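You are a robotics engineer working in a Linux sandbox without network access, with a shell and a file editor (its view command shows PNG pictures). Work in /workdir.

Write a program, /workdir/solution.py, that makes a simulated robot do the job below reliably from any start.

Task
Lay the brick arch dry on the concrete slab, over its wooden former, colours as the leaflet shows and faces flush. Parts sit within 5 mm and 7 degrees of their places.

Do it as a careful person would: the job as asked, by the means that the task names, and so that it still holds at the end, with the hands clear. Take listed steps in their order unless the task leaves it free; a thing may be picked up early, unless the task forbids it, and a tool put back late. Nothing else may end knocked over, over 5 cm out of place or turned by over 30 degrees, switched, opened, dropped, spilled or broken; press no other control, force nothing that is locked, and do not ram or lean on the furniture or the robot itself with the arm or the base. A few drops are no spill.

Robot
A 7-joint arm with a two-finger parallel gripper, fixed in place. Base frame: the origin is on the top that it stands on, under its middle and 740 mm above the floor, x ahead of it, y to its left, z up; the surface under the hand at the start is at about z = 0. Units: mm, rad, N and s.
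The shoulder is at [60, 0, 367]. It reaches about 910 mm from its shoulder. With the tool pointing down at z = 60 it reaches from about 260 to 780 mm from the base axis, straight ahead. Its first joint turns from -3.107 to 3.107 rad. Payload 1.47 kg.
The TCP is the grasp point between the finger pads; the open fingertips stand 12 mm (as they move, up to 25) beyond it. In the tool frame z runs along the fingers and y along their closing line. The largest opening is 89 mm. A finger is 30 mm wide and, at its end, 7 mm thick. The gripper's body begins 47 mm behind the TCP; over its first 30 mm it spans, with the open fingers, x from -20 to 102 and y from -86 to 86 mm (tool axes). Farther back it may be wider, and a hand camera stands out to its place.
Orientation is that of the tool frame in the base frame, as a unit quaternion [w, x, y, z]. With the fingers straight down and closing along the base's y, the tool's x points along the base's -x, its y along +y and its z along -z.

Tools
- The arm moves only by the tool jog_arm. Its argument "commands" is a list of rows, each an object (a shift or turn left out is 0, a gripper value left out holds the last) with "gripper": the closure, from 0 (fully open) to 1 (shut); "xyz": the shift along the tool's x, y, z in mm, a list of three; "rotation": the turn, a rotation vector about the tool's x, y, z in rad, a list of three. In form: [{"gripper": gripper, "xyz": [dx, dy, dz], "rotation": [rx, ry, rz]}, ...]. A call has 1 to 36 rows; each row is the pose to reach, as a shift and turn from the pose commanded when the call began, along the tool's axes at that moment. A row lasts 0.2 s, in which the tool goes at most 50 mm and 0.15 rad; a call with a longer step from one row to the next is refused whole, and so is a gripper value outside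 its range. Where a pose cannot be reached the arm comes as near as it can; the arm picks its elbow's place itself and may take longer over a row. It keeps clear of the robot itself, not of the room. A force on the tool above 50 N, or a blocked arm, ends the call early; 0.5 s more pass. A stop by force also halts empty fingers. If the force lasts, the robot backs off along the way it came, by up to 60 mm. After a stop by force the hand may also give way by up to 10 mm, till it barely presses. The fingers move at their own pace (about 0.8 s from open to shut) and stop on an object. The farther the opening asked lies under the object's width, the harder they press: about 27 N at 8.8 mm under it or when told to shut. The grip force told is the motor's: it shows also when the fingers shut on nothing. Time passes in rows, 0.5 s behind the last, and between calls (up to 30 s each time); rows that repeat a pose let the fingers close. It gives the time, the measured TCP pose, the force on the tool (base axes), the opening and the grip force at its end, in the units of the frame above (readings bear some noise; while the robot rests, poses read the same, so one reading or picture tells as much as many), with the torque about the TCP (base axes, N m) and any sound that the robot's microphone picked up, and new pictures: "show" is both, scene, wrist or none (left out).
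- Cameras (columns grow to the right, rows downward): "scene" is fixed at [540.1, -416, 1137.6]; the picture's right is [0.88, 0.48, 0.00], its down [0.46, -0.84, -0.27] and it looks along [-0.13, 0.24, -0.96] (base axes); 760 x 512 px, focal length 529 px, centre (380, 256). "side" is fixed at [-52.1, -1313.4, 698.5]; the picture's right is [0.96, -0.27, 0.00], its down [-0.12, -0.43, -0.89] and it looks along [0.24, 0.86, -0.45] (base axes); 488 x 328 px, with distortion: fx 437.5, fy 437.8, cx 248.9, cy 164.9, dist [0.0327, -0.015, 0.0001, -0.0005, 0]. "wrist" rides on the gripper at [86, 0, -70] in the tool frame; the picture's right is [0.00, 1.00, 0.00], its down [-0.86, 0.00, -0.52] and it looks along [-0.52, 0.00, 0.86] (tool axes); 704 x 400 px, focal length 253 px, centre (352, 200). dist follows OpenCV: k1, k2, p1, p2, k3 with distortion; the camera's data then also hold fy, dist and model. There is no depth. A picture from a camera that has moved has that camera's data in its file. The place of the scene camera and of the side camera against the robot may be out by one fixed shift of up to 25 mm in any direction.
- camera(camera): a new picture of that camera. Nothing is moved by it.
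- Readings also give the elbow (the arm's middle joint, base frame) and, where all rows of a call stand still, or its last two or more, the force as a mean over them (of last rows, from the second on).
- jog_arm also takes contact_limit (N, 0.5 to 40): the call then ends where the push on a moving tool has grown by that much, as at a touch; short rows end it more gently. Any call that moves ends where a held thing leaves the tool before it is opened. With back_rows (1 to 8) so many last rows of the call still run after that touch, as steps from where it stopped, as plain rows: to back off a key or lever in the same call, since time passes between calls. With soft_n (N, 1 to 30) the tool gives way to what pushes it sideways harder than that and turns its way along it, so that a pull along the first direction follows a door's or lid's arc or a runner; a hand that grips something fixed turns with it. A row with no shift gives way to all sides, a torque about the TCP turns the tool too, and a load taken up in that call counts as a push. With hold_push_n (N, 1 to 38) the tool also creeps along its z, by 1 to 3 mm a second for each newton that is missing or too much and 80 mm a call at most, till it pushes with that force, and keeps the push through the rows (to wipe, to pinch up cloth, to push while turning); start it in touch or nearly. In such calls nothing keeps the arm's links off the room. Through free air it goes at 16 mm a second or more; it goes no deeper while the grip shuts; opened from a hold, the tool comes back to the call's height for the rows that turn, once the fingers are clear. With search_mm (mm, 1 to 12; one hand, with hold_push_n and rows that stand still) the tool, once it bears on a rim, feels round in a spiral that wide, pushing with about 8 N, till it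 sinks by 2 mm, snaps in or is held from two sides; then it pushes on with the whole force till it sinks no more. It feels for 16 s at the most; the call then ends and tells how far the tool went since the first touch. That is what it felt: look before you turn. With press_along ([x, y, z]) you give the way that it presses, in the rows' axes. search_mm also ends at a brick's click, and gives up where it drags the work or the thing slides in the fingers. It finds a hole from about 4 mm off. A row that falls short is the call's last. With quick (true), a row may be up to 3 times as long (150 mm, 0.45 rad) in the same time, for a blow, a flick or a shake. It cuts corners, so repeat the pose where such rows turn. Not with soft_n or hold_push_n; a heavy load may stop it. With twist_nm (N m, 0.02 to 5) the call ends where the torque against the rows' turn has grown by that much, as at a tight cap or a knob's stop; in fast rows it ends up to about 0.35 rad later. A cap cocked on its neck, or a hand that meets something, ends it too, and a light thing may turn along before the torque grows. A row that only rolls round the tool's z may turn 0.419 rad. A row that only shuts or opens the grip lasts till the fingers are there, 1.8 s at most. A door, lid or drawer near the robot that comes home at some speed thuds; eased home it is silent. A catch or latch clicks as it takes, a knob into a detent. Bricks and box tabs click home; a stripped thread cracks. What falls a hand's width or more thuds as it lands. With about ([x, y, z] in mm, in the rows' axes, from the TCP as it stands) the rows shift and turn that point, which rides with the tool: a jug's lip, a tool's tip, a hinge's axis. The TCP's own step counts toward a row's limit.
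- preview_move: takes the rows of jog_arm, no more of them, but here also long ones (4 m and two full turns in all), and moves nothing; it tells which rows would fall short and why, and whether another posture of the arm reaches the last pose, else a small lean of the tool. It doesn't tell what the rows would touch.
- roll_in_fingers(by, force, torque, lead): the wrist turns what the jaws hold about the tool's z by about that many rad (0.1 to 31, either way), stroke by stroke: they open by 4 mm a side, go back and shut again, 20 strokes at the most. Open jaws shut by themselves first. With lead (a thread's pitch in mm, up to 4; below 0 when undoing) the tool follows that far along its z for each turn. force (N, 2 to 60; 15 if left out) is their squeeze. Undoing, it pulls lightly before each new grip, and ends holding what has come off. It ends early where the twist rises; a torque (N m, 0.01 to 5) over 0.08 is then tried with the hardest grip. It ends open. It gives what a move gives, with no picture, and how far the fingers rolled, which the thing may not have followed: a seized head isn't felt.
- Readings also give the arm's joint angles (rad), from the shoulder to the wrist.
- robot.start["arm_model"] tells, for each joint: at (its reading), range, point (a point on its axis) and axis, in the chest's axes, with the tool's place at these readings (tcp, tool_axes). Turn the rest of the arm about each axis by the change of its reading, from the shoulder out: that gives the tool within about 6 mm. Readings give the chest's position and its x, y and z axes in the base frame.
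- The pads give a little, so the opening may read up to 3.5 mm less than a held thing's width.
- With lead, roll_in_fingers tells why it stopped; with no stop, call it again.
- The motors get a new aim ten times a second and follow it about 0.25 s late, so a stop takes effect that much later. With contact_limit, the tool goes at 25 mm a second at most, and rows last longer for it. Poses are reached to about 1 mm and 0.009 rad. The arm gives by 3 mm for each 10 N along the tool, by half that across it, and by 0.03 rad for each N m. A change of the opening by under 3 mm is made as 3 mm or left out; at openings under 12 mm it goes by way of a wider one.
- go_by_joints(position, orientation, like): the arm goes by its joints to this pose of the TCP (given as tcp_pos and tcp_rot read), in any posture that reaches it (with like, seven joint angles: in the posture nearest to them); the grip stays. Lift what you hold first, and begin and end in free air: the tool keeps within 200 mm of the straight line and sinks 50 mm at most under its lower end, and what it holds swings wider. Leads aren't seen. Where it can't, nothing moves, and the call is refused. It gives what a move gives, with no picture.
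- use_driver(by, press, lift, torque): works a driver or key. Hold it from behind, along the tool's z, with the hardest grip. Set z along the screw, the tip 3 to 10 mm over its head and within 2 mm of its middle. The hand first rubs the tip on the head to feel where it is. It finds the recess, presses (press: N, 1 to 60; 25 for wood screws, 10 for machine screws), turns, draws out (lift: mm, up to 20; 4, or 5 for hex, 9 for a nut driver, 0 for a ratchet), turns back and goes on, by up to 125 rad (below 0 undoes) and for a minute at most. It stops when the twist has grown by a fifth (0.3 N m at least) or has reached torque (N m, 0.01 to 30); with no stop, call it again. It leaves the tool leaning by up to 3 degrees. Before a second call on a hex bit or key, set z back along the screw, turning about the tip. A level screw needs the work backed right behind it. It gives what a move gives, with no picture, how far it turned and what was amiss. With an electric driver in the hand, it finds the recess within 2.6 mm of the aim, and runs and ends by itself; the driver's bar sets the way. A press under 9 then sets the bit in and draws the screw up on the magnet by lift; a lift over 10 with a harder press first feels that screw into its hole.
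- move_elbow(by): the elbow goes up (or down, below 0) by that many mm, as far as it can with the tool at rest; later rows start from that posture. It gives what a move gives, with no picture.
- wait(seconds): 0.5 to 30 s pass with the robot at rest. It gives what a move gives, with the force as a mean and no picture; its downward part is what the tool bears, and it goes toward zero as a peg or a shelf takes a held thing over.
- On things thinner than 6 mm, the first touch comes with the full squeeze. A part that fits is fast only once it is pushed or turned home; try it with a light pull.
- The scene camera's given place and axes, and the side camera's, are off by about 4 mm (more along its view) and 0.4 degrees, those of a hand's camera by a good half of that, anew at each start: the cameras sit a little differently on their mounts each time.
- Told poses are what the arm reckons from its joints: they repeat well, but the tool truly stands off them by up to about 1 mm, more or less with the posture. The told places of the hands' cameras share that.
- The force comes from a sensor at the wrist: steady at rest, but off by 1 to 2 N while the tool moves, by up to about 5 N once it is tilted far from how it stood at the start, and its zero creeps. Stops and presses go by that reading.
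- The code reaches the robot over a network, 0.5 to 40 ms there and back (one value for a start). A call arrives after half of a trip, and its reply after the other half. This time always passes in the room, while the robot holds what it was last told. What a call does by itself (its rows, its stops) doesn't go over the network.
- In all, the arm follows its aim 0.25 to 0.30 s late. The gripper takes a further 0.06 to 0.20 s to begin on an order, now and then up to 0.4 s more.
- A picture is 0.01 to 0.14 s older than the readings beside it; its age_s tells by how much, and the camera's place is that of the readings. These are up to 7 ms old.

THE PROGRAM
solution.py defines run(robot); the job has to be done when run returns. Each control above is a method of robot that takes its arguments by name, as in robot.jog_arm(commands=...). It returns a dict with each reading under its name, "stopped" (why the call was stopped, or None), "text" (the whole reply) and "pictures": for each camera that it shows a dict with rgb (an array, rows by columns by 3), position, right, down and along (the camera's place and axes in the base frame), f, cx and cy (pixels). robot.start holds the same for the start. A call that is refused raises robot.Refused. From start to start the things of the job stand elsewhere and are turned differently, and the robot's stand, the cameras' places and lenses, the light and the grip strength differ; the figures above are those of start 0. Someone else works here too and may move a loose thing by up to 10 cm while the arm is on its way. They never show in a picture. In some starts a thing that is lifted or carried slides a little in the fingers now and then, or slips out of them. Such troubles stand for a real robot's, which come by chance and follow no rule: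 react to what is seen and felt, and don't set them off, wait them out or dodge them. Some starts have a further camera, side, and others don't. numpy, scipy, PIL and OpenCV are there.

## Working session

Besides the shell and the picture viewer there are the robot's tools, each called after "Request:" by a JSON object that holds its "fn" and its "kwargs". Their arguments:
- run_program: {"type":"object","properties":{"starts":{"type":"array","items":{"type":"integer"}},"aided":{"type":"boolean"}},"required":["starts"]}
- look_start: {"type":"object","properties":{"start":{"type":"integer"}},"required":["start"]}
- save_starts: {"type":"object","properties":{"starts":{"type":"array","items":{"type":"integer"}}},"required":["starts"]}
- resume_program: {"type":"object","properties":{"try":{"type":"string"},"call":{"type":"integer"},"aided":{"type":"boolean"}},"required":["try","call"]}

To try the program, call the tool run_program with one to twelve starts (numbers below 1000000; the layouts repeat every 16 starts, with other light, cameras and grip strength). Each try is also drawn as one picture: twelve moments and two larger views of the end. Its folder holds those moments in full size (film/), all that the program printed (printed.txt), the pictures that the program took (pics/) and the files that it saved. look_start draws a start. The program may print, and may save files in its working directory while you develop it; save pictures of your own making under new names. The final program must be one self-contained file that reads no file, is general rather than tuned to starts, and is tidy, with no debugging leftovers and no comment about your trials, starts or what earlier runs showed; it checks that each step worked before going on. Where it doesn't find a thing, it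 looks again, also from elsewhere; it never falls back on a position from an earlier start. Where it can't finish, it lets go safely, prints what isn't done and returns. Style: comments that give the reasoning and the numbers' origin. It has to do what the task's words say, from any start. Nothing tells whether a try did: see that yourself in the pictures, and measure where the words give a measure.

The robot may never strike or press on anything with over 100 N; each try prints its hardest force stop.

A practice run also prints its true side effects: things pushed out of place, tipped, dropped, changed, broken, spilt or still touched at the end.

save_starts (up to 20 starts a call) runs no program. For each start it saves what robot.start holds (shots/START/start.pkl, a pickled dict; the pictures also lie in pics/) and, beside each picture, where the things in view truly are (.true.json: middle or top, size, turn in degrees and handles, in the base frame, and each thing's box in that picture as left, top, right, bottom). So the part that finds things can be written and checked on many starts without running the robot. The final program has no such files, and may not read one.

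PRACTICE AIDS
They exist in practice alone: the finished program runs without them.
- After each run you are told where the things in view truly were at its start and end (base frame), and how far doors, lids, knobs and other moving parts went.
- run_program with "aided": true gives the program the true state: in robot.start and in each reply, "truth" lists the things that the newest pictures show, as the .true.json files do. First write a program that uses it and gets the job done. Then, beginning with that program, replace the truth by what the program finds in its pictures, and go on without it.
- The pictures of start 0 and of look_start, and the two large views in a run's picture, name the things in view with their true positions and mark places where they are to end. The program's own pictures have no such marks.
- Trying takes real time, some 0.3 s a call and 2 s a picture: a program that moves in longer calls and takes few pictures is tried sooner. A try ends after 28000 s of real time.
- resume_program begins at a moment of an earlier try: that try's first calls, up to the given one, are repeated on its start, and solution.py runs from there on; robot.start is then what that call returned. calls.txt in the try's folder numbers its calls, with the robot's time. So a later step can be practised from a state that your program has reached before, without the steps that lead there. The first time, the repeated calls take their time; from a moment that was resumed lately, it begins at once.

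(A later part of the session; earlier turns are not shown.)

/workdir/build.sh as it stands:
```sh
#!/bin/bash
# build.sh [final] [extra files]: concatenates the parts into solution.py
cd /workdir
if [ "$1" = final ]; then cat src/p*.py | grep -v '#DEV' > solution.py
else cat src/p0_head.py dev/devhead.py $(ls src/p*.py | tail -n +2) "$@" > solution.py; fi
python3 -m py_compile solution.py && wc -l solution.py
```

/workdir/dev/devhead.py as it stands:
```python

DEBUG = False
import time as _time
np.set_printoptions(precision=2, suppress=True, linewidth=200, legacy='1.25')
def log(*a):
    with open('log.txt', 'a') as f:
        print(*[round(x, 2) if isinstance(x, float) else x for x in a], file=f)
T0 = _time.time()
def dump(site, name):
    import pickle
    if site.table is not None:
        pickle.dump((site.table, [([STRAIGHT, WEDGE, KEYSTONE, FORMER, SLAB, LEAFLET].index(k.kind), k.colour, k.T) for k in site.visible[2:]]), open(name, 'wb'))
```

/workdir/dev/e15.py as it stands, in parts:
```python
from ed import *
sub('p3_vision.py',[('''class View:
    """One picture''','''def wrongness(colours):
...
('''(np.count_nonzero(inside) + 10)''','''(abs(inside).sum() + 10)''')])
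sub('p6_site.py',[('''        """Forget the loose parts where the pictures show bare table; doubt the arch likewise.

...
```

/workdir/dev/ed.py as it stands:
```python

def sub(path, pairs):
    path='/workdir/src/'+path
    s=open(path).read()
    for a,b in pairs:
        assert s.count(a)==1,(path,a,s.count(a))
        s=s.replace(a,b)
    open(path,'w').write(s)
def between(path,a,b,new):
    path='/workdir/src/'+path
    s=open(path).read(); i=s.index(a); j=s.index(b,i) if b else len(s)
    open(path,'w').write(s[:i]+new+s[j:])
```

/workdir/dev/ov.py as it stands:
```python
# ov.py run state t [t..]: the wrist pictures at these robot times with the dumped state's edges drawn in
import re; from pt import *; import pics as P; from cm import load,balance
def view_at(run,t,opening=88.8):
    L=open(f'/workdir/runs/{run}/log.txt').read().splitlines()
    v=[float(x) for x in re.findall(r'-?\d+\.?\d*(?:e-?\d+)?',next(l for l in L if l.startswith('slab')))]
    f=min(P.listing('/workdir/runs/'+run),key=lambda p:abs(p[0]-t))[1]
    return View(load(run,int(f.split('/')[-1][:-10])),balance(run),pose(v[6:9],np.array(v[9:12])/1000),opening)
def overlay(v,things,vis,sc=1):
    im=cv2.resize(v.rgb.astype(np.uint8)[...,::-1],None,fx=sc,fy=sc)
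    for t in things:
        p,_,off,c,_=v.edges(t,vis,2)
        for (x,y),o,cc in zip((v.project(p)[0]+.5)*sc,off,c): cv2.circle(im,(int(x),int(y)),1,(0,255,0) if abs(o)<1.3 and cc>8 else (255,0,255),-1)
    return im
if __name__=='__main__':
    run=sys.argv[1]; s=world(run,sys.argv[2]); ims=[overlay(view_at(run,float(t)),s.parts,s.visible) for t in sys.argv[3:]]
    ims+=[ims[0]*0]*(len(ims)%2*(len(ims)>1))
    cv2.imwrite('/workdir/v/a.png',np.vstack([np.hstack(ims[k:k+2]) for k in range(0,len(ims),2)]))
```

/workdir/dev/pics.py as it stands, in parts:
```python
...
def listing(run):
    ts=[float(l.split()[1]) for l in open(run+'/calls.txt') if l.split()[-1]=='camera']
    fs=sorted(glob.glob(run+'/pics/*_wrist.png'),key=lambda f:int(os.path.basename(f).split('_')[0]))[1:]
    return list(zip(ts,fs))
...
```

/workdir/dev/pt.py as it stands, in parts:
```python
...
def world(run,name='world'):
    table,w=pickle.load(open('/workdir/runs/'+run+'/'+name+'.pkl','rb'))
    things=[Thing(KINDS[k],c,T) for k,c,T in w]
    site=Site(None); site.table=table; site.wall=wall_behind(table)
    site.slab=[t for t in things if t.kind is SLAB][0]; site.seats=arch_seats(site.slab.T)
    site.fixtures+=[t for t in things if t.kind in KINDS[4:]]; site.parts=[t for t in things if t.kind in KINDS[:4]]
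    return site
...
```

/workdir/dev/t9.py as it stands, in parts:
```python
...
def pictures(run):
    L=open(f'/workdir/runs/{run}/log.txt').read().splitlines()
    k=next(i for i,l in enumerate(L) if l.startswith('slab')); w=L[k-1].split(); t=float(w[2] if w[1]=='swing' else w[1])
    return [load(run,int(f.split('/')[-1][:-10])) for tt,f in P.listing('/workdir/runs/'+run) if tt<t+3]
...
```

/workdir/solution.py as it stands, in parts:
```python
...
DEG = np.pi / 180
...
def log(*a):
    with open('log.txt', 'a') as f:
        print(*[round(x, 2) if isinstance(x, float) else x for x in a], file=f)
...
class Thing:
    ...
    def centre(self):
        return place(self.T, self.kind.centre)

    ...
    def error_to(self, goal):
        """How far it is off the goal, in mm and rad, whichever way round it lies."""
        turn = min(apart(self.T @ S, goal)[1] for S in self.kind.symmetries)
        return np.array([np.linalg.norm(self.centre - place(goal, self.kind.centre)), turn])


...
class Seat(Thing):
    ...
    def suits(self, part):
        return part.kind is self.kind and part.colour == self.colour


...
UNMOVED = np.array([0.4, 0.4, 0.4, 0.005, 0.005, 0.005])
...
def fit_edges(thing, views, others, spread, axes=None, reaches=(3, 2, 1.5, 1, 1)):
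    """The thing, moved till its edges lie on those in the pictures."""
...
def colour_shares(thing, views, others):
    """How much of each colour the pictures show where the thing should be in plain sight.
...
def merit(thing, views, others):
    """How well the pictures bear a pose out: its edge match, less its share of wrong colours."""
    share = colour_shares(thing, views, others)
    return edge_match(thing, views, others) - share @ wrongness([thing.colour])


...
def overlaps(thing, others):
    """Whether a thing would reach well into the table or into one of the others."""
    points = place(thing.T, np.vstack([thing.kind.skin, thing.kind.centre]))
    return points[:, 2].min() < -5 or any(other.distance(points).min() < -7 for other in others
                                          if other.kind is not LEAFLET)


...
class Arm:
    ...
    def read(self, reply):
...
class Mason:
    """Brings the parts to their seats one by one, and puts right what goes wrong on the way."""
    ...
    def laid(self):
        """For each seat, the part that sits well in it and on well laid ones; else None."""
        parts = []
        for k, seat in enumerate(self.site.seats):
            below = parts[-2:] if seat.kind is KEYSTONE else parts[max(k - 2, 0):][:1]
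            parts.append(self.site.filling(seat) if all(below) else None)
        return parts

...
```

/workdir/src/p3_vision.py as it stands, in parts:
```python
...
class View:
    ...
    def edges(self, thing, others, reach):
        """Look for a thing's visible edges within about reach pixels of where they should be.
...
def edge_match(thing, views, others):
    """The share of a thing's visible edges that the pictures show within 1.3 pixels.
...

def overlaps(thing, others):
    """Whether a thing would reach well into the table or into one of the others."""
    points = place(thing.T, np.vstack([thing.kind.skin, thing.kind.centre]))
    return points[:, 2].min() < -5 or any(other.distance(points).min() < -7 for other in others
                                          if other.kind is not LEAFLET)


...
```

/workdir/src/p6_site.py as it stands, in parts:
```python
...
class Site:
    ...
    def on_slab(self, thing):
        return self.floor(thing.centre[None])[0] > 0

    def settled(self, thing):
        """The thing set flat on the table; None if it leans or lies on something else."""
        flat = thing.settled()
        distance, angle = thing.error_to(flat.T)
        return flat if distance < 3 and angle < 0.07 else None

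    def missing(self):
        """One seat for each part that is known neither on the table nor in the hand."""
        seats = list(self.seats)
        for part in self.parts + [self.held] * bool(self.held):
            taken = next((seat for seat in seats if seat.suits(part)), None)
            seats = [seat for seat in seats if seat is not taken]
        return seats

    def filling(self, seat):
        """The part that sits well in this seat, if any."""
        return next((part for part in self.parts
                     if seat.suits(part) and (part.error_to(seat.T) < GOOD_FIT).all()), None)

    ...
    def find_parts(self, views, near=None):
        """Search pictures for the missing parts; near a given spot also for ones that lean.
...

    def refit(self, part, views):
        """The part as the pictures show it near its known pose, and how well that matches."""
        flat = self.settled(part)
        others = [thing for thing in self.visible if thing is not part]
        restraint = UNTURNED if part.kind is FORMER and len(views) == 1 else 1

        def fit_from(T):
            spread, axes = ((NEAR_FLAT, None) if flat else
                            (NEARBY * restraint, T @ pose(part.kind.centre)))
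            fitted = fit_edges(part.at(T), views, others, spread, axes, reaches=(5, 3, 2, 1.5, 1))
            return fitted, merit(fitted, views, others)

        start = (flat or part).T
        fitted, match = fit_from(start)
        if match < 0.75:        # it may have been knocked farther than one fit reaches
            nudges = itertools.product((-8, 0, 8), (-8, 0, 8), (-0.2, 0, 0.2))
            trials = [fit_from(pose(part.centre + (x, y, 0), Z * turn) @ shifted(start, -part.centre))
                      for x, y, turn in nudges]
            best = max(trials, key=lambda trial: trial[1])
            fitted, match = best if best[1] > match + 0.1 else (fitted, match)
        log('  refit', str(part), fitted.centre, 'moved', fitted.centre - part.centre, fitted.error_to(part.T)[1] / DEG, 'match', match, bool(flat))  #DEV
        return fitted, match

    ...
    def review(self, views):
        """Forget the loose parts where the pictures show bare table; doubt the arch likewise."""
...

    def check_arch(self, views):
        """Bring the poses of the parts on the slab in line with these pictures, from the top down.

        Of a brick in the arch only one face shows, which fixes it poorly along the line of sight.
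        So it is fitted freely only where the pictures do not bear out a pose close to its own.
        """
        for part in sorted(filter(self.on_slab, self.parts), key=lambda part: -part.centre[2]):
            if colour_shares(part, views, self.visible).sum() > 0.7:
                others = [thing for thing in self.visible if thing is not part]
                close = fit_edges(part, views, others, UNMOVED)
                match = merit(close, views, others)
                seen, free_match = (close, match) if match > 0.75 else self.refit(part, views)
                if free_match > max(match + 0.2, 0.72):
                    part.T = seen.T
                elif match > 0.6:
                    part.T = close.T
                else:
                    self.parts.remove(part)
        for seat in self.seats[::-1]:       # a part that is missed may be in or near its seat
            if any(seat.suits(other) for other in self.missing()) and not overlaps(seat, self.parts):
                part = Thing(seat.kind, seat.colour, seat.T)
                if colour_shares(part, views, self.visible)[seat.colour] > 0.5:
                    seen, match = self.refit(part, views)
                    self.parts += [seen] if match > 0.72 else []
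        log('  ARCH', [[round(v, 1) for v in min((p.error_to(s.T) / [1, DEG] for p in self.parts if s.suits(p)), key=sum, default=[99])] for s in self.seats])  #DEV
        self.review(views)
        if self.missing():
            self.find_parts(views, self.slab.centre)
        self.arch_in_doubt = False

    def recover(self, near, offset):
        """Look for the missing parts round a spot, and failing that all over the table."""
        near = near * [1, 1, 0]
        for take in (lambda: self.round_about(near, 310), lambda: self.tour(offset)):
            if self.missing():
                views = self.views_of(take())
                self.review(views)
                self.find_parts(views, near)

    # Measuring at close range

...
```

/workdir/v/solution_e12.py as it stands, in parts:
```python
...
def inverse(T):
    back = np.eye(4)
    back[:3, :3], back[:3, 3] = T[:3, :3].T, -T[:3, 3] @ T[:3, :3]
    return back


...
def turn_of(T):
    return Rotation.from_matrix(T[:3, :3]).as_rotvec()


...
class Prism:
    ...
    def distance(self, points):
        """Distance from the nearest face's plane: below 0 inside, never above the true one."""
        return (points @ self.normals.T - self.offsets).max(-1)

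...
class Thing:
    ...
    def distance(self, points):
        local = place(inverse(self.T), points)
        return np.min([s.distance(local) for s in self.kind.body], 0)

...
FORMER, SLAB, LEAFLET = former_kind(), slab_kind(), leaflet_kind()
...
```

View /workdir/v/a.png

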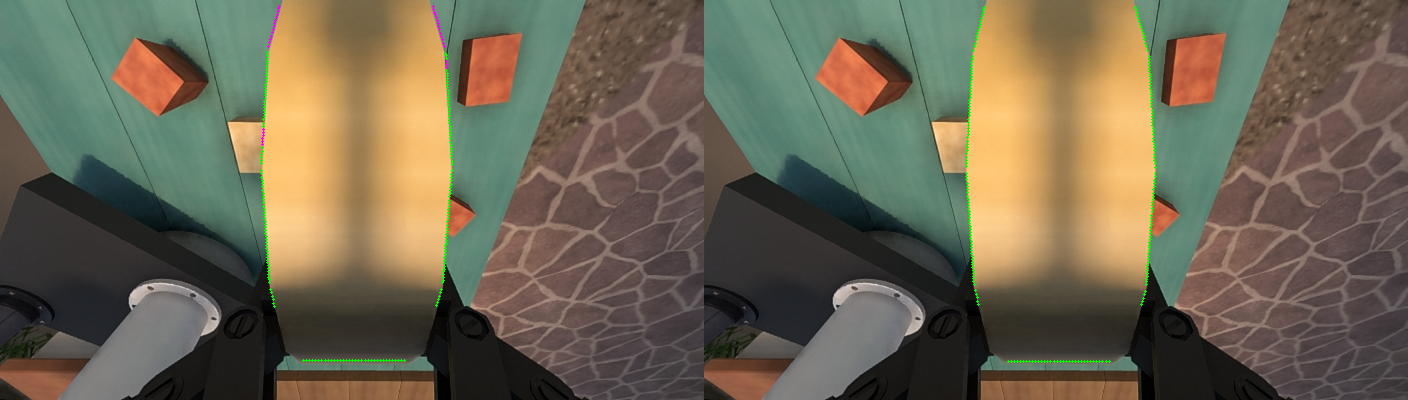

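```bash
cd /workdir/dev; python3 summ.py '018*' 60 | cut -c1-1100; cat t5.py; grep -v "^    jog" ../runs/018_start503/log.txt | grep -n "INJECT" 
```

```text
018_start498 moves 22 real 809 worst (2.7, 1.1) 7@347:INJECT 7@353:slid 7@364:INJECT 11@487:INJECT 11@514:ARCH 11@514:found16 11@546:aside 11@572:slid 11@579:slid 12@626:aside 13@679:INJECT 13@700:ARCH 13@700:found16 14@777:aside 14@791:REFUSED 14@812:aside 15@894:ARCH 17
018_start499 moves 5 real 452 worst (417.6, 99.0) 3@200:INJECT 3@223:ARCH 3@223:found15 3@244:found15 3@282:found15 3@302:INJECT 3@327:ARCH 3@327:found14 3@348:found14 3@387:found14 3@403:found14 3@434:found14 3@451:found14 3@490:found14 14
018_start500 moves 50 real 2048 worst (568.4, 102.6) 0@111:slide(3mm,21d,m0.59) 0@133:slid 0@150:slid 0@154:cannot 0@172:found15 0@172:aside 0@190:found16 0@223:aside 1@276:MISHAP 1@279:gone 1@279:found15 1@303:gone 1@303:found15 1@344:found16 3@420:found15 3@436:gone 3@436:found16 3@444:found15 3@459:found16 3@477:INJECT 3@504:ARCH 3@504:found15 3@526:found15 3@564:found16 3@574:gone 3@574:found15 3@586:slide(35mm,31d,m0.63) 3@586:cannot 3@597:slide(5mm,6d,m0.62) 3@612:aside 3@634:found15 3@669:found16 3@706:INJECT 3@729:ARCH 3@729:gone 3@729:found16 3@753:slide(25mm,53d,m0.45) 3@753:cannot 3@753:slide(25mm,53d,m0.42) 3@758:slide(26mm,52d,m0.38) 3@768:found15 3@768:aside 3@792:gone 3@792:found15 3@835:found16 3@857:slide(26mm,44d,m0.48) 3@857:cannot 3@857:slide(27mm,53d,m0.39) 3@872:found15 3@872:aside 3@895:gone 3@895:found15 3@929:found16 3@936:found15 3@954:gone 3@954:found15 3@989:found16 3@998:found15 3@1019:gone 3@1019:found15 155
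018_start503 moves 37 real 2128 worst (328.0, 99.0) 0@116:aside 0@138:slide(3mm,2d,m0.94) 0@143:INJECT 0@150:dropped 0@166:ARCH 0@166:found16 1@226:INJECT 1@252:ARCH 1@252:found16 1@274:INJECT 1@297:ARCH 1@297:found16 1@320:INJECT 1@343:ARCH 1@343:found16 2@402:INJECT 2@408:dropped 2@427:ARCH 2@444:INJECT 2@473:ARCH 2@473:found16 3@524:NO 3@545:ARCH 3@545:found16 3@569:INJECT 3@572:slid 3@576:slide(4mm,0d,m0.96) 4@626:aside 6@713:INJECT 6@744:ARCH 6@744:found16 6@760:NO 6@789:found16 6@833:found16 7@882:INJECT 7@902:ARCH 7@902:gone 7@902:found16 8@964:slide(2mm,3d,m0.96) 8@975:aside 8@982:gone 8@982:found15 8@1026:found16 9@1046:INJECT 9@1070:ARCH 9@1070:found16 10@1129:slide(4mm,1d,m0.97) 12@1203:INJECT 12@1228:ARCH 12@1228:found16 12@1259:INJECT 12@1285:found16 12@1303:gone 12@1303:found15 12@1339:aside 12@1359:found15 12@1400:found16 13@1448:slide(3mm,1d,m0.95) 14@1487:REFUSED 14@1518:ARCH 83
018_start504 moves 56 real 2212 worst (306.2, 90.1) 0@118:aside 2@211:INJECT 2@235:ARCH 2@235:found16 2@261:aside 2@278:ARCH 3@333:INJECT 3@355:ARCH 3@387:aside 3@403:ARCH 3@423:INJECT 3@449:ARCH 3@449:found15 3@471:found15 3@511:found15 3@554:aside 3@574:INJECT 3@596:ARCH 3@596:found16 4@655:INJECT 4@681:ARCH 4@681:found16 4@722:aside 4@752:INJECT 4@775:ARCH 4@775:found16 9@955:INJECT 9@977:ARCH 9@1014:aside 9@1033:ARCH 10@1090:slid 12@1156:slid 12@1161:INJECT 12@1184:ARCH 4@1229:aside 4@1247:ARCH 4@1276:aside 4@1294:ARCH 4@1310:INJECT 4@1340:ARCH 4@1340:found16 4@1359:INJECT 4@1387:ARCH 4@1387:found15 4@1406:found15 4@1446:found15 4@1483:aside 4@1504:ARCH 4@1504:found15 4@1529:aside 4@1550:ARCH 4@1550:found15 4@1580:aside 4@1599:ARCH 4@1599:found15 4@1613:INJECT 4@1636:ARCH 4@1636:found15 4@1666:aside 4@1684:ARCH 100
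018_start507 moves 1 real 331 worst (400.2, 99.0) 0@111:INJECT 0@135:ARCH 0@135:found15 0@153:found15 0@199:found15 0@214:found15 0@256:found15 0@272:found15 0@317:found15 9
018_start509 moves 58 real 2120 worst (438.7, 102.9) 0@114:INJECT 0@140:found16 1@184:MISHAP 1@187:gone 1@187:found15 1@209:found16 2@258:found15 2@274:found16 2@306:found15 2@306:aside 2@323:found16 2@353:INJECT 4@400:found15 4@418:found16 4@422:found15 4@442:found16 4@458:slide(33mm,36d,m0.71) 4@458:cannot 4@462:slide(2mm,5d,m0.72) 4@466:INJECT 4@494:found16 4@502:found15 4@524:found16 4@539:slide(44mm,44d,m0.53) 4@539:cannot 4@543:slide(6mm,5d,m0.67) 4@566:found16 4@566:aside 4@589:slide(40mm,37d,m0.47) 4@589:cannot 4@589:slide(28mm,39d,m0.5) 4@593:INJECT 4@621:found16 4@641:slide(42mm,37d,m0.42) 4@641:cannot 4@641:slide(25mm,50d,m0.4) 4@645:INJECT 4@673:found16 4@702:aside 4@708:found15 4@729:found16 4@746:slide(33mm,37d,m0.71) 4@746:cannot 4@753:INJECT 4@782:found16 4@801:INJECT 4@822:ARCH 4@822:found16 4@831:found15 4@845:found16 4@862:INJECT 4@885:ARCH 4@885:found16 4@911:cannot 4@915:INJECT 4@942:ARCH 4@942:found16 4@966:INJECT 4@989:ARCH 4@989:found14 153
018_start510 moves 4 real 302 worst (571.7, 99.0) 0@103:found15 0@127:found16 0@166:blocked 0@189:aside 0@209:ARCH 0@231:INJECT 0@254:ARCH 0@254:found16 8
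from ov import *
run='015_start217'
st=sorted(int(f.split('state')[1][:-4]) for f in glob.glob(f'/workdir/runs/{run}/state*.pkl'))
s=world(run,'state%d'%max(t for t in st if t<620))
key=[p for p in s.parts if p.kind is KEYSTONE][0]; key.T=s.seats[15].T
views=[view_at(run,t) for t in (626.6,628.4,631.3,632.6,635.3)]
TIGHT=np.array([.3,.3,.3,.004,.004,.004])
for k,seat in enumerate(s.seats):
    p=s.filling(seat); o=[t for t in s.visible if t is not p]
    res=[]
    for sp in (TIGHT*.3,TIGHT,TIGHT*3,NEARBY):
        f=fit_edges(p,views,o,sp,reaches=(3,2,1.5,1)); res.append((round(merit(f,views,o),2),round(f.error_to(seat.T)[0],1)))
    q=p.at(seat.T)
    print(k,p,round(p.error_to(seat.T)[0],1),round(merit(p,views,s.visible),2),'seat',round(merit(q,views,o),2),res)
solution.log=print; s.check_arch(views)
15:  INJECT line [456.13 262.71  45.34]
34:  INJECT line [204.81 457.27  64.92]
40:  INJECT swing [280.93 382.46 132.25]
46:  INJECT swing [ 279.98 -312.01  135.72]
65:  INJECT line [305.02  81.43  65.22]
72:  INJECT swing [ 305.43 -186.97  131.79]
99:  INJECT line [304.62 333.6   71.91]
146:  INJECT line [ 244.39 -263.13  109.36]
173:  INJECT swing [305.11 345.16 259.1 ]
214:  INJECT swing [346.   518.67 139.25]
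256:  INJECT swing [456.26 388.69 164.14]
262:  INJECT swing [ 405.93 -162.24  138.16]
332:  INJECT swing [305.3  210.64 348.5 ]
```

```bash
cd /workdir/dev; grep -v "^    jog" ../runs/018_start503/log.txt | sed -n 328,385p | cut -c1-250; grep -n "INJECT swing \[305.3 " -A12 ../runs/018_start503/log.txt | cut -c1-100
```

```text
  drift [-0.    0.42 -0.02] [-0.   -0.01 -0.14] 0.86
  LAID [(14, array([ 0.24, -0.28,  1.21]), 4.1)]
MOVE 15 grey keystone [456.48 390.32  46.71] -> [305.23 210.71 243.1 ] cost 0.2 w 50.0 lean 0 0 real 4015.97
  refit grey keystone [456.96 389.29  46.4 ] moved [ 0.48 -1.02 -0.31] 0.15 match 0.94 True
  INJECT swing [305.3  210.64 348.5 ]
  DROPPED [305.4  210.74 348.5 ]
  refit red wedge brick [305.11 168.88 226.01] moved [-0.39 -0.67 -0.4 ] 3.63 match 0.39 False
  refit red wedge brick [305.09 253.72 224.99] moved [-0.06 -0.03 -0.12] 1.1 match 0.37 False
  refit beige wedge brick [305.84 131.92 204.42] moved [-0.25 -0.39  0.06] 0.53 match 0.42 False
  refit beige wedge brick [304.9  289.65 203.89] moved [-0.01 -0.18 -0.43] 0.48 match 0.4 False
  refit red wedge brick [305.43 105.23 172.5 ] moved [ 0.04 -0.1   0.25] 0.36 match 0.14 False
  refit red wedge brick [305.07 316.35 171.49] moved [ 0.07  0.22 -0.52] 1.34 match 0.17 False
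  refit beige wedge brick [304.51  89.97 132.24] moved [-0.21 -0.3  -0.62] 0.99 match 0.24 False
  refit beige wedge brick [304.22 331.96 130.77] moved [-0.17  0.39 -1.4 ] 1.9 match 0.18 False
  refit wooden former [303.87 210.14 120.91] moved [-1.51 -0.46 -4.17] 2.49 match 0.23 False
  refit red straight brick [302.23 332.65  91.63] moved [-2.67  0.25 -5.37] 1.72 match -0.04 False
  refit red straight brick [306.41  89.74  98.48] moved [ 1.63 -0.12  1.61] 1.02 match -0.0 False
  refit beige straight brick [305.06  89.91  66.64] moved [ 0.11 -0.45 -0.05] 1.01 match 0.06 False
  refit beige straight brick [305.66 332.53  68.05] moved [0.76 0.41 1.47] 2.28 match 0.08 False
  refit red straight brick [302.69 332.15  28.73] moved [-2.66  0.04 -7.65] 4.38 match 0.25 False
  refit red straight brick [306.06  90.36  36.99] moved [1.29 0.12 1.15] 1.47 match 0.29 False
  refit grey keystone [306.91 212.26 243.43] moved [1.68 1.55 0.33] 0.8 match 0.57 False
  refit red wedge brick [305.11 168.87 225.99] moved [-0.12 -0.44  0.79] 0.63 match 0.36 False
  refit red wedge brick [305.09 253.71 224.98] moved [-0.12  1.57 -0.29] 1.12 match 0.37 False
  refit beige wedge brick [305.84 131.92 204.42] moved [ 0.61 -0.99  0.28] 0.86 match 0.42 False
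  refit beige wedge brick [304.9  289.64 203.89] moved [-0.29  1.06 -0.39] 0.5 match 0.41 False
  refit beige wedge brick [304.41  89.96 131.96] moved [-0.79 -1.6  -0.41] 1.24 match 0.21 False
  refit beige wedge brick [304.47 332.02 131.4 ] moved [-0.69  1.96 -1.19] 1.84 match 0.19 False
  refit red straight brick [306.09  90.36  37.06] moved [ 0.92 -0.24  0.72] 1.22 match 0.29 False
  refit red straight brick [305.65 330.68  32.6 ] moved [ 0.52 -0.52 -3.96] 5.85 match 0.23 False
  refit wooden former [303.67 210.14 120.85] moved [-1.51 -0.68 -3.6 ] 2.29 match 0.23 False
  ARCH [[99], [99], [99], [99], [99], [99], [99], [99], [99], [99], [99], [99], [99], [99], [99], [99]]
found 0 missing wooden former red straight brick red straight brick beige straight brick beige straight brick red straight brick red straight brick beige wedge brick beige wedge brick red wedge brick red wedge brick beige wedge brick beige wedge bric
found 0 missing wooden former red straight brick red straight brick beige straight brick beige straight brick red straight brick red straight brick beige wedge brick beige wedge brick red wedge brick red wedge brick beige wedge brick beige wedge bric
found 0 missing wooden former red straight brick red straight brick beige straight brick beige straight brick red straight brick red straight brick beige wedge brick beige wedge brick red wedge brick red wedge brick beige wedge brick beige wedge bric
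found 1 missing wooden former red straight brick red straight brick beige straight brick red straight brick red straight brick beige wedge brick beige wedge brick red wedge brick red wedge brick beige wedge brick beige wedge brick red wedge brick red
found 1 missing wooden former red straight brick red straight brick beige straight brick red straight brick red straight brick beige wedge brick beige wedge brick red wedge brick red wedge brick beige wedge brick beige wedge brick red wedge brick red
found 3 missing wooden former red straight brick red straight brick red straight brick beige wedge brick beige wedge brick red wedge brick red wedge brick beige wedge brick beige wedge brick red wedge brick red wedge brick grey keystone
  doubt red straight brick [303.39 198.31  36.45] [0.   0.6  0.36 0.02]
found 4 missing wooden former red straight brick red straight brick beige wedge brick beige wedge brick red wedge brick red wedge brick beige wedge brick beige wedge brick red wedge brick red wedge brick grey keystone
  refit beige straight brick [304.59 157.32  33.78] moved [-4.85 14.73 -2.67] 7.64 match 0.14 False
  refit red straight brick [311.91 200.52  34.88] moved [ 8.52  2.21 -1.57] 4.69 match -0.58 False
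  refit beige straight brick [296.6  268.08  28.46] moved [-9.29 10.39 -7.99] 2.63 match 0.08 False
  refit grey keystone [307.36 212.2  243.28] moved [2.13 1.49 0.18] 1.69 match 0.59 False
  refit red wedge brick [304.76 169.02 225.49] moved [-0.47 -0.29  0.29] 0.9 match 0.34 False
  refit red wedge brick [305.02 253.72 225.02] moved [-0.19  1.57 -0.26] 0.61 match 0.35 False
  refit beige wedge brick [305.29 132.04 203.77] moved [ 0.06 -0.87 -0.37] 1.08 match 0.42 False
  refit beige wedge brick [304.96 289.57 204.25] moved [-0.24  0.99 -0.04] 0.77 match 0.39 False
  refit beige wedge brick [304.23  90.04 131.7 ] moved [-0.97 -1.52 -0.67] 0.89 match 0.22 False
  refit beige wedge brick [304.58 331.56 131.69] moved [-0.58  1.5  -0.89] 0.89 match 0.22 False
  refit red straight brick [305.36  90.19  34.32] moved [ 0.19 -0.42 -2.02] 2.57 match 0.32 False
  refit red straight brick [304.87 331.81  31.48] moved [-0.25  0.61 -5.08] 5.37 match 0.23 False
  refit wooden former [304.74 210.75 121.17] moved [-0.44 -0.07 -3.28] 0.71 match 0.25 False
  ARCH [[99], [318.4, 89.9], [267.9, 89.9], [99], [99], [328.0, 89.9], [279.2, 89.9], [99], [99], [99], [99], [99], [99], [99], [99], [99]]
found 1 missing wooden former red straight brick beige straight brick beige straight brick red straight brick red straight brick beige wedge brick beige wedge brick red wedge brick red wedge brick beige wedge brick beige wedge brick red wedge brick r
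found 1 missing wooden former red straight brick beige straight brick beige straight brick red straight brick red straight brick beige wedge brick beige wedge brick red wedge brick red wedge brick beige wedge brick beige wedge brick red wedge brick r
found 2 missing wooden former red straight brick beige straight brick beige straight brick red straight brick red straight brick beige wedge brick beige wedge brick red wedge brick beige wedge brick beige wedge brick red wedge brick red wedge brick g
found 2 missing wooden former red straight brick beige straight brick beige straight brick red straight brick red straight brick beige wedge brick beige wedge brick red wedge brick beige wedge brick beige wedge brick red wedge brick red wedge brick g
1143:  INJECT swing [305.3  210.64 348.5 ]
1144-    jog 1642.7 1 [306.1 210.4 363.4] err [0.1  0.01 0.39] 1.04 F [-2.1  0.5 -1.4] w 64.3 elb 1 
1145-    jog 1644.1 1 [306.1 210.4 363.2] err [ 0.05  0.01 -0.01] 0.52 F [-2.   0.5 -1.4] w 35.5 elb
1146-  DROPPED [305.4  210.74 348.5 ]
1147-    jog 1647.3 5 [305.6 210.5 422.4] err [-0.48  0.1  -0.8 ] 0.26 F [-1.9  0.8 -1.2] w 35.5 elb
1148-    jog 1648.9 1 [305.6 210.6 422.3] err [-0.24  0.15 -0.5 ] 0.13 F [-1.9  0.9 -1.3] w 89.0 elb
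1149-    jog swing 1650.2 [326.5 288.1 335.1] err [-0.1   0.27  0.17] 3.92 jerr 0.03 w 89.0 
1150-    jog swing 1651.8 [449.2 309.3 335. ] err [ 0.59  0.32 -0.45] 3.15 jerr 0.04 w 89.0 
1151-    jog swing 1653.5 [336.8 259.8 379. ] err [-0.4  -0.27  0.12] 5.6 jerr 0.05 w 89.0 
1152-    jog swing 1655.0 [256.7 210.7 333.9] err [-0.06 -0.16 -0.59] 3.45 jerr 0.05 w 89.0 
1153-    jog swing 1656.6 [347.  220.9 364.9] err [ 0.09 -0.15  0.28] 3.61 jerr 0.03 w 89.0 
1154-    jog swing 1658.0 [479.  210.9 335.4] err [ 0.02  0.04 -0.05] 2.3 jerr 0.01 w 89.0 
1155-    jog swing 1659.2 [448.1 112.7 335.7] err [-0.51 -0.03  0.24] 2.16 jerr 0.13 w 89.0 
```

```bash
cd /workdir/dev; cp ../solution.py ../v/solution_e15.py; cat > e16.py <<'E'
from ed import *
between('p6_site.py','    def check_arch(self, views):','    def recover(self','''    def check_arch(self, views):
        """Bring what is known of the parts on the slab in line with these pictures.

        A part that is there but not known makes those behind it look wrong. So the missing ones
        are sought first, and none is given up before all have been judged.
        """
        self.find_at_arch(views)
        verdicts = [(part, self.judged(part, views)) for part in self.parts if self.on_slab(part)]
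        count = len(self.parts)
        for part, seen in verdicts:
            if seen:
                part.T = seen.T
            else:
                self.parts.remove(part)
        self.review(views)
        if len(self.parts) < count:
            self.find_at_arch(views)
        log('  ARCH', [[round(v, 1) for v in min((p.error_to(s.T) / [1, DEG] for p in self.parts if s.suits(p)), key=sum, default=[99])] for s in self.seats])  #DEV
        self.arch_in_doubt = False

    def judged(self, part, views):
        """A part on the slab as the pictures show it; None if they show that it is not there.

        Of a brick in the arch only one face shows, which fixes it poorly along the line of sight.
        So it is fitted freely only where the pictures do not bear out a pose close to its own.
        """
        others = [thing for thing in self.visible if thing is not part]
        if colour_shares(part, views, others).sum() < 0.7:      # it is hidden
            return part
        close = fit_edges(part, views, others, UNMOVED)
        match = merit(close, views, others)
        seen, free_match = (close, match) if match > 0.75 else self.refit(part, views)
        return seen if free_match > max(match + 0.2, 0.72) else close if match > 0.6 else None

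    def find_at_arch(self, views):
        """Search for the missing parts, first in the empty seats, where one may hide another."""
        guesses = [Thing(seat.kind, seat.colour, seat.T) for seat in self.seats
                   if self.lacks(seat) and not overlaps(seat, self.parts)]
        guesses = [guess for guess in guesses
                   if colour_shares(guess, views, self.visible)[guess.colour] > 0.4]
        for guess in guesses:
            seen, match = self.refit(guess, views, guesses)
            if match > 0.72 and self.lacks(seen) and not overlaps(seen, self.parts):
                self.parts.append(seen)
        if self.missing():
            self.find_parts(views, self.slab.centre)

''')
sub('p6_site.py',[('''    def refit(self, part, views):
''','''    def refit(self, part, views, guesses=()):
'''),('''        flat = self.settled(part)
        others = [thing for thing in self.visible if thing is not part]
''','''        flat = self.settled(part)
        others = [thing for thing in (*self.visible, *guesses) if thing is not part]
'''),('''    def filling(self, seat):''','''    def lacks(self, part):
        return any(seat.suits(part) for seat in self.missing())

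    def filling(self, seat):''')])
E
python3 e16.py; cd ..; ./build.sh; cd dev; cat > t12.py <<'E'
# t12.py k n globs: replay check_arch after each drop near the arch
from ov import *
jobs=[]
for run in [os.path.basename(r) for a in sys.argv[3:] for r in sorted(glob.glob('/workdir/runs/'+a))]:
    L=open(f'/workdir/runs/{run}/log.txt').read().splitlines(); t=0; drop=None; mv=None
    for i,l in enumerate(L):
        w=l.split()
        if not w: continue
        if w[0]=='jog': t=float(w[2] if w[1]=='swing' else w[1])
        if w[0]=='MOVE': mv=(t,[float(x) for x in re.findall(r'-?\d+\.?\d*',l.split('[')[1])[:3]],int(w[1])); drop=None
        if w[0]=='DROPPED': drop=t
        if w[0]=='ARCH' and drop:
            nxt=next((x.split()[1] for x in L[i:] if x.startswith('MOVE')),'-'); fnd=L[i+1].split()[1] if L[i+1].startswith('found') else '16'
            jobs.append((run,mv,drop,t,nxt,fnd)); drop=None
for run,(t0,c,k),ta,tb,nxt,fnd in jobs[int(sys.argv[1])::int(sys.argv[2])]:
    st=min(glob.glob(f'/workdir/runs/{run}/state*.pkl'),key=lambda f:abs(int(f.split('state')[-1][:-4])-t0))
    s=world(run,os.path.basename(st)[:-4]); n0=len(s.parts); s.parts.remove(min(s.parts,key=lambda p:np.linalg.norm(p.centre-c)))
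    views=[view_at(run,t) for t,f in P.listing('/workdir/runs/'+run) if ta<t<=tb+1.0]
    t1=time.time(); old=list(s.parts); s.check_arch(views); laid=sum(map(bool,Mason(None,s).laid()))
    print(run,round(ta),'before',k,n0,'then',nxt,fnd,'now',laid,len(s.parts),'' if (str(laid),str(len(s.parts)))==(nxt,fnd) else '<<<',[(str(p),p.centre.round().tolist()) for p in s.parts if p not in old][:3],round(time.time()-t1),flush=True)
E
(OMP_NUM_THREADS=1 timeout 570 python3 t12.py 0 2 '018*' > ../v/t12a.txt 2>&1 & OMP_NUM_THREADS=1 timeout 570 python3 t12.py 1 2 '018*' > ../v/t12b.txt 2>&1; wait); sort ../v/t12a.txt ../v/t12b.txt | cut -c10-200
```

```text
2180 solution.py
498 493 before 11 16 then 11 16 now 11 16  [('beige wedge brick', [327.0, -70.0, 25.0])] 1
498 681 before 13 16 then 13 16 now 13 16  [('red wedge brick', [210.0, 202.0, 30.0])] 1
499 202 before 3 16 then 3 15 now 3 15  [] 0
499 306 before 3 15 then - 14 now 3 14 <<< [] 0
500 1143 before 3 16 then 3 16 now 3 16  [('beige straight brick', [689.0, 55.0, 15.0])] 0
500 1379 before 3 16 then 3 16 now 3 16  [('beige straight brick', [476.0, -95.0, 15.0])] 1
500 1448 before 3 16 then 3 16 now 3 16  [('beige straight brick', [691.0, 55.0, 15.0])] 0
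500 1555 before 4 16 then 4 16 now 4 16  [('beige straight brick', [475.0, -95.0, 15.0])] 1
500 1625 before 4 16 then 4 16 now 4 16  [('beige straight brick', [524.0, -166.0, 15.0])] 1
500 1693 before 4 16 then 4 16 now 4 16  [('beige straight brick', [474.0, -120.0, 15.0])] 1
500 1804 before 5 16 then 5 16 now 5 16  [('red straight brick', [98.0, -467.0, 15.0])] 1
500 1855 before 5 16 then 5 16 now 5 16  [('red straight brick', [322.0, -335.0, 15.0])] 1
500 1960 before 6 16 then 6 16 now 6 16  [('red straight brick', [728.0, -20.0, 15.0]), ('red wedge brick', [625.0, -131.0, 36.0])] 1
500 2115 before 7 16 then 3 14 now 6 16 <<< [('beige wedge brick', [669.0, 59.0, 21.0])] 3
500 2280 before 5 16 then 5 16 now 5 16  [('red straight brick', [502.0, -188.0, 25.0])] 1
500 2322 before 5 16 then 5 16 now 5 16  [('red straight brick', [438.0, -179.0, 15.0])] 1
500 2413 before 6 16 then 6 16 now 3 16 <<< [('red straight brick', [421.0, -164.0, 15.0])] 1
500 2455 before 6 16 then - 15 now 6 15 <<< [] 1
500 481 before 3 16 then 3 15 now 3 16 <<< [('beige straight brick', [395.0, 116.0, 25.0])] 0
500 708 before 3 16 then 3 16 now 3 16  [('beige straight brick', [-0.0, -461.0, 15.0]), ('beige straight brick', [45.0, -437.0, 15.0])] 1
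503 1051 before 9 16 then 9 16 now 9 16  [('red wedge brick', [347.0, 533.0, 21.0])] 1
503 1205 before 12 16 then 12 16 now 12 16  [('grey keystone', [457.0, 390.0, 46.0])] 3
503 146 before 0 16 then 0 16 now 0 16  [('red straight brick', [457.0, 263.0, 15.0])] 0
503 1498 before 14 16 then 14 16 now 14 16  [('red wedge brick', [500.0, 79.0, 25.0])] 1
503 1644 before 15 16 then - 0 now 16 16 <<< [('grey keystone', [307.0, 212.0, 243.0])] 1
503 228 before 1 16 then 1 16 now 1 16  [('red straight brick', [204.0, 459.0, 15.0])] 0
503 276 before 1 16 then 1 16 now 1 16  [('red straight brick', [288.0, 379.0, 46.0])] 0
503 322 before 1 16 then 1 16 now 1 16  [('red straight brick', [245.0, -267.0, 15.0])] 0
503 404 before 2 16 then 2 16 now 2 16  [('red straight brick', [308.0, 86.0, 36.0])] 0
503 446 before 2 16 then 2 16 now 2 16  [('red straight brick', [307.0, -179.0, 15.0])] 0
503 524 before 3 16 then 3 16 now 3 16  [('beige straight brick', [437.0, 147.0, 15.0])] 0
503 719 before 6 16 then 6 16 now 6 16  [('red straight brick', [251.0, -268.0, 15.0])] 1
503 884 before 7 16 then 7 16 now 7 16  [('beige wedge brick', [278.0, 521.0, 25.0]), ('beige wedge brick', [374.0, 411.0, 36.0])] 2
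504 1163 before 12 16 then 4 16 now 7 16 <<< [('beige wedge brick', [318.0, 129.0, 203.0])] 4
504 1315 before 4 16 then 4 16 now 4 16  [('red wedge brick', [392.0, -18.0, 25.0])] 1
504 1364 before 4 16 then 4 15 now 4 15  [] 1
504 1617 before 4 15 then 4 15 now 4 15  [('beige straight brick', [413.0, 106.0, 15.0])] 1
504 1705 before 4 15 then 4 15 now 4 15  [('red straight brick', [304.0, -215.0, 15.0])] 1
504 1877 before 8 15 then 8 16 now 8 15 <<< [('beige wedge brick', [346.0, -158.0, 21.0]), ('beige wedge brick', [443.0, -209.0, 21.0])] 5
504 213 before 2 16 then 2 16 now 2 16  [('red straight brick', [327.0, 40.0, 37.0])] 0
504 2136 before 10 15 then 10 15 now 10 15  [('red wedge brick', [296.0, -15.0, 21.0])] 1
504 335 before 3 16 then 3 16 now 3 16  [('beige straight brick', [289.0, 328.0, 67.0])] 2
504 426 before 3 16 then 3 15 now 3 16 <<< [('beige straight brick', [307.0, 455.0, 32.0])] 3
504 576 before 3 15 then 3 16 now 3 16  [('beige straight brick', [219.0, 429.0, 25.0]), ('beige straight brick', [309.0, 447.0, 31.0])] 3
504 661 before 4 16 then 4 16 now 4 16  [('red straight brick', [206.0, 479.0, 15.0])] 1
504 754 before 4 16 then 4 16 now 4 16  [('beige straight brick', [441.0, -74.0, 15.0])] 1
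504 957 before 9 16 then 9 16 now 9 16  [('red wedge brick', [310.0, 317.0, 172.0])] 1
507 117 before 0 16 then - 15 now 0 15 <<< [] 0
509 1085 before 3 16 then 3 16 now 3 16  [('beige straight brick', [620.0, -63.0, 15.0])] 1
509 1346 before 4 16 then 3 16 now 3 16  [('beige straight brick', [623.0, -13.0, 34.0])] 1
509 1534 before 6 16 then 4 16 now 6 16 <<< [('red straight brick', [728.0, 84.0, 15.0])] 1
509 1659 before 6 16 then 6 16 now 6 16  [('red straight brick', [620.0, 5.0, 25.0])] 1
509 1984 before 7 16 then 5 16 now 7 16 <<< [('beige wedge brick', [507.0, -238.0, 25.0])] 1
509 2118 before 7 16 then 7 16 now 7 16  [('beige wedge brick', [363.0, -269.0, 25.0])] 1
509 2223 before 7 16 then 7 16 now 7 15 <<< [('beige wedge brick', [572.0, -155.0, 21.0])] 1
509 2544 before 7 15 then 7 16 now 7 15 <<< [('beige wedge brick', [306.0, -285.0, 21.0]), ('beige wedge brick', [373.0, -300.0, 25.0])] 1
509 803 before 4 16 then 4 16 now 4 16  [('beige straight brick', [651.0, -37.0, 15.0])] 1
509 864 before 4 16 then 4 16 now 4 16  [('beige straight brick', [581.0, 79.0, 46.0])] 1
509 920 before 4 16 then 4 16 now 4 16  [('beige straight brick', [118.0, -521.0, 15.0])] 1
509 969 before 4 16 then 3 14 now 3 16 <<< [('beige straight brick', [494.0, 98.0, 66.0])] 5
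510 236 before 0 16 then 0 16 now 0 16  [('wooden former', [209.0, -48.0, 38.0])] 2
```

```bash
cd /workdir/dev; python3 - <<'E'
import re
s=open('t12.py').read()
s=s.replace("for run,(t0,c,k),ta,tb,nxt,fnd in jobs[int(sys.argv[1])::int(sys.argv[2])]:","one=sys.argv[2]=='at'\nif one: solution.log=print; solution.DEBUG=True\nfor run,(t0,c,k),ta,tb,nxt,fnd in ([j for j in jobs if abs(j[2]-int(sys.argv[1]))<2] if one else jobs[int(sys.argv[1])::int(sys.argv[2])]):")
s+="""    if one:
        ims=[overlay(v,s.parts,s.visible)[40:340,130:580] for v in views[:6]]; ims+=[ims[0]*0]*(6-len(ims))
        cv2.imwrite('/workdir/v/a.png',np.vstack([np.hstack(ims[:3]),np.hstack(ims[3:])]))
"""
open('t12.py','w').write(s)
E
python3 t12.py 2223 at '018_start509' | cut -c1-200;  python3 t12.py 2413 at '018_start500' | cut -c1-200
```

```text
guess ('wedge brick', 2, array([ 572., -155.,   21.]), array([-0.98, -0.  ,  0.17]), 1.0) 0.92 False
found 16 missing
  gone beige wedge brick [ 507.44 -238.32   24.72] [0.87 0.12 0.   0.  ]
found 15 missing beige wedge brick
  ARCH [[1.4, 0.2], [1.7, 1.3], [1.2, 1.0], [1.4, 1.7], [1.2, 0.9], [1.7, 0.8], [1.2, 0.8], [217.9, 102.9], [271.5, 20.5], [328.2, 25.2], [249.9, 79.5], [291.8, 91.1], [292.3, 44.8], [402.9, 58.1], [3
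018_start509 2223 before 7 16 then 7 16 now 7 15 <<< [('beige wedge brick', [572.0, -155.0, 21.0])] 1
guess ('straight brick', 3, array([ 421., -164.,   15.]), array([ 0., -0.,  1.]), 1.0) 0.97 False
found 16 missing
  refit red straight brick [521.32  86.4   35.08] moved [ 0.42  0.39 -0.94] 6.47034673121235 match 0.9375000000000001 False
  ARCH [[0.8, 0.1], [2.1, 6.8], [2.4, 1.2], [1.5, 1.3], [1.8, 1.1], [1.3, 0.4], [59.0, 1.2], [189.8, 4.7], [365.0, 102.6], [255.2, 75.9], [286.1, 75.9], [266.5, 40.3], [409.9, 51.5], [279.7, 52.5], [2
018_start500 2413 before 6 16 then 6 16 now 3 16 <<< [('red straight brick', [421.0, -164.0, 15.0])] 1
```

View /workdir/v/a.png

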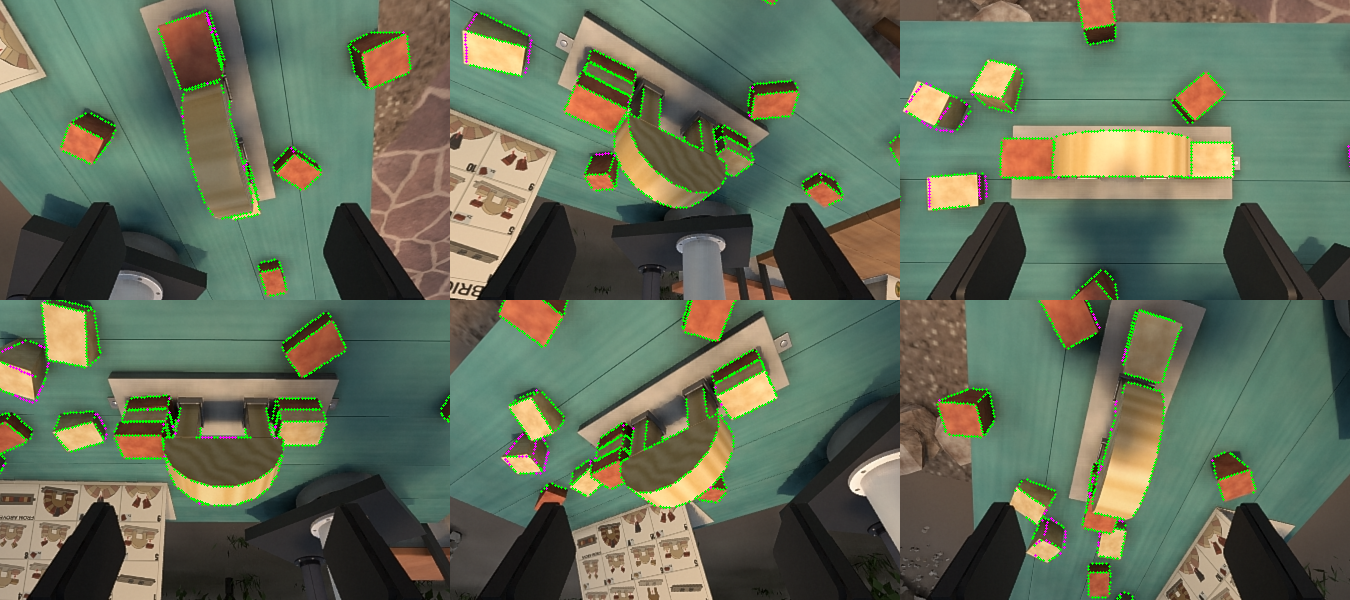

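```bash
cd /workdir/dev; python3 - <<'E'
L=open('/workdir/runs/018_start509/log.txt').read().splitlines(); t=0
for l in L:
    w=l.split()
    if w and w[0]=='jog': t=float(w[2] if w[1]=='swing' else w[1])
    elif 2195<t<2275: print(t,l[:140])
E
cat > t13.py <<'E'
exec(open('t12.py').read().split("one=sys")[0])
run,(t0,c,k),ta,tb,nxt,fnd=[j for j in jobs if abs(j[2]-2413)<2][0]
st=min(glob.glob(f'/workdir/runs/{run}/state*.pkl'),key=lambda f:abs(int(f.split('state')[-1][:-4])-t0))
s=world(run,os.path.basename(st)[:-4]); s.parts.remove(min(s.parts,key=lambda p:np.linalg.norm(p.centre-c)))
views=[view_at(run,t) for t,f in P.listing('/workdir/runs/'+run) if ta<t<=tb+1.0]
for k in range(1,6):
    p=s.filling(s.seats[k]); o=[t for t in s.visible if t is not p]
    cl=fit_edges(p,views,o,UNMOVED); fr,m=s.refit(p,views)
    print(k,merit(cl,views,o),edge_match(cl,views,o),colour_shares(cl,views,o),m,turn_of(inverse(p.T)@fr.T)/DEG,colour_shares(fr,views,o),len(np.concatenate([v.edges(cl,o,2)[2] for v in views])))
E
python3 t13.py 0 0 018_start500
```

```text
2206.9   refit beige wedge brick [633.94 272.98  35.74] moved [-0.3  -0.26 -0.29] 0.12 match 0.77 True
2220.9   INJECT swing [ 396.62 -113.28  257.77]
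2223.3   DROPPED [ 396.72 -113.48  257.87]
2244.6   ARCH [[1.4, 0.2], [1.7, 1.3], [1.2, 1.0], [1.4, 1.7], [1.2, 0.9], [1.7, 0.8], [1.2, 0.8], [217.9, 102.9], [403.1, 95.3], [328.2, 25.2], [2
2244.6   gone beige wedge brick [ 507.44 -238.32   24.72] [0.87 0.12 0.   0.  ]
2244.6 found 15 missing beige wedge brick
2267.3 found 15 missing beige wedge brick
1 0.7113543091655268 0.7113543091655268 [0.   0.   0.   0.94] 0.9375000000000001 [-5.15 -2.31  3.16] [0.   0.   0.   0.94] 152
2 0.9271899886234357 0.9271899886234357 [0.   0.   0.   0.93] 0.9254947613504074 [ 0.1   0.81 -0.13] [0.   0.   0.   0.93] 172
3 0.8802395209580839 0.8802395209580839 [0.   0.   0.94 0.  ] 0.8989501312335958 [-0.1  -0.17  2.56] [0.   0.   0.94 0.  ] 162
4 0.9701986754966887 0.9701986754966887 [0.   0.   0.99 0.  ] 0.9701986754966887 [ 0.06  0.06 -0.03] [0.   0.   0.99 0.  ] 297
5 0.9564164648910413 0.9564164648910413 [0.   0.   0.   0.99] 0.9688062387522496 [0.41 0.84 0.34] [0.   0.   0.   0.99] 326
```

```bash
cd /workdir/dev; cat > e17.py <<'E'
from ed import *
sub('p6_site.py',[('''        So it is fitted freely only where the pictures do not bear out a pose close to its own.
''','''        So it is fitted freely only where the pictures do not bear out a pose close to its own,
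        and such a fit must not sink into the neighbours.
'''),('''        return seen if free_match > max(match + 0.2, 0.72) else close if match > 0.6 else None
''','''        sinks = part.kind is not FORMER and overlaps(seen, others, 3.5)
        if free_match > max(match + 0.2, 0.72) and not sinks:
            return seen
        return close if match > 0.6 else None
''')])
sub('p3_vision.py',[('''def overlaps(thing, others):
    """Whether a thing would reach well into the table or into one of the others."""
''','''def overlaps(thing, others, depth=7):
    """Whether a thing would reach well into the table, or that deep into one of the others."""
'''),('''    return points[:, 2].min() < -5 or any(other.distance(points).min() < -7 for other in others
''','''    return points[:, 2].min() < -5 or any(other.distance(points).min() < -depth for other in others
''')])
E
python3 e17.py; cd ..; ./build.sh; cd dev; python3 t12.py 2413 at '018_start500' | cut -c1-150; python3 t12.py 969 at '018_start509' | cut -c1-200 | tail -12; python3 t12.py 1163 at '018_start504' | cut -c1-250 | tail -22
```

```text
2184 solution.py
guess ('straight brick', 3, array([ 421., -164.,   15.]), array([ 0., -0.,  1.]), 1.0) 0.97 False
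found 16 missing
  refit red straight brick [521.32  86.4   35.08] moved [ 0.42  0.39 -0.94] 6.47034673121235 match 0.9375000000000001 False
  ARCH [[0.8, 0.1], [1.4, 0.6], [2.4, 1.2], [1.5, 1.3], [1.8, 1.1], [1.3, 0.4], [59.0, 1.2], [189.8, 4.7], [365.0, 102.6], [255.2, 75.9], [286.1, 75.9
018_start500 2413 before 6 16 then 6 16 now 6 16  [('red straight brick', [421.0, -164.0, 15.0])] 1
  refit beige straight brick [510.32  87.98  67.12] moved [-9.84  0.34  1.43] 17.684035002304572 match 0.2755057881640161 False
guess ('straight brick', 2, array([485., 111.,  46.]), array([ 0., -1., -0.]), 0.97) 0.45 False
guess None 0 False
guess None 0 False
guess None 0 False
guess ('straight brick', 2, array([494.,  98.,  66.]), array([-0.01, -0.  ,  1.  ]), 0.99) 0.92 True
found 16 missing
  refit red straight brick [512.31  94.31  36.55] moved [-6.58  5.33  0.31] 9.673407878779791 match 0.957095709570957 False
  ARCH [[1.3, 0.2], [1.2, 0.7], [10.3, 9.9], [0.9, 1.2], [28.0, 63.6], [58.9, 0.7], [60.0, 9.9], [279.8, 85.9], [166.0, 20.6], [328.2, 25.2], [249.9, 79.5], [341.5, 52.1], [241.1, 44.8], [402.9, 58.1]
018_start509 969 before 4 16 then 3 14 now 3 16 <<< [('beige straight brick', [494.0, 98.0, 66.0])] 5
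  refit beige wedge brick [318.21 129.02 202.92] moved [12.9  -3.1  -1.24] 4.636535972937412 match 0.9602649006622517 False
  refit red straight brick [303.01  84.63  95.97] moved [-1.59 -5.41 -0.52] 4.464068245110333 match 0.8189655172413793 False
  refit beige wedge brick [304.84  85.01 132.69] moved [-0.04 -4.8  -0.31] 2.660769668472743 match 0.8588018341307815 False
  refit red wedge brick [306.5  101.52 172.3 ] moved [ 0.45 -2.86  1.42] 1.1573389686104805 match 0.9055727554179568 False
  ARCH [[1.0, 0.3], [2.6, 0.6], [1.8, 0.4], [2.2, 1.2], [1.6, 1.1], [1.9, 4.0], [0.8, 0.7], [4.1, 2.1], [5.7, 4.1], [1.7, 1.1], [2.4, 0.5], [1.6, 0.8], [13.3, 4.6], [84.3, 40.1], [85.0, 40.4], [306.2, 89.7]]
018_start504 1163 before 12 16 then 4 16 now 7 16 <<< [('beige wedge brick', [318.0, 129.0, 203.0])] 5
```

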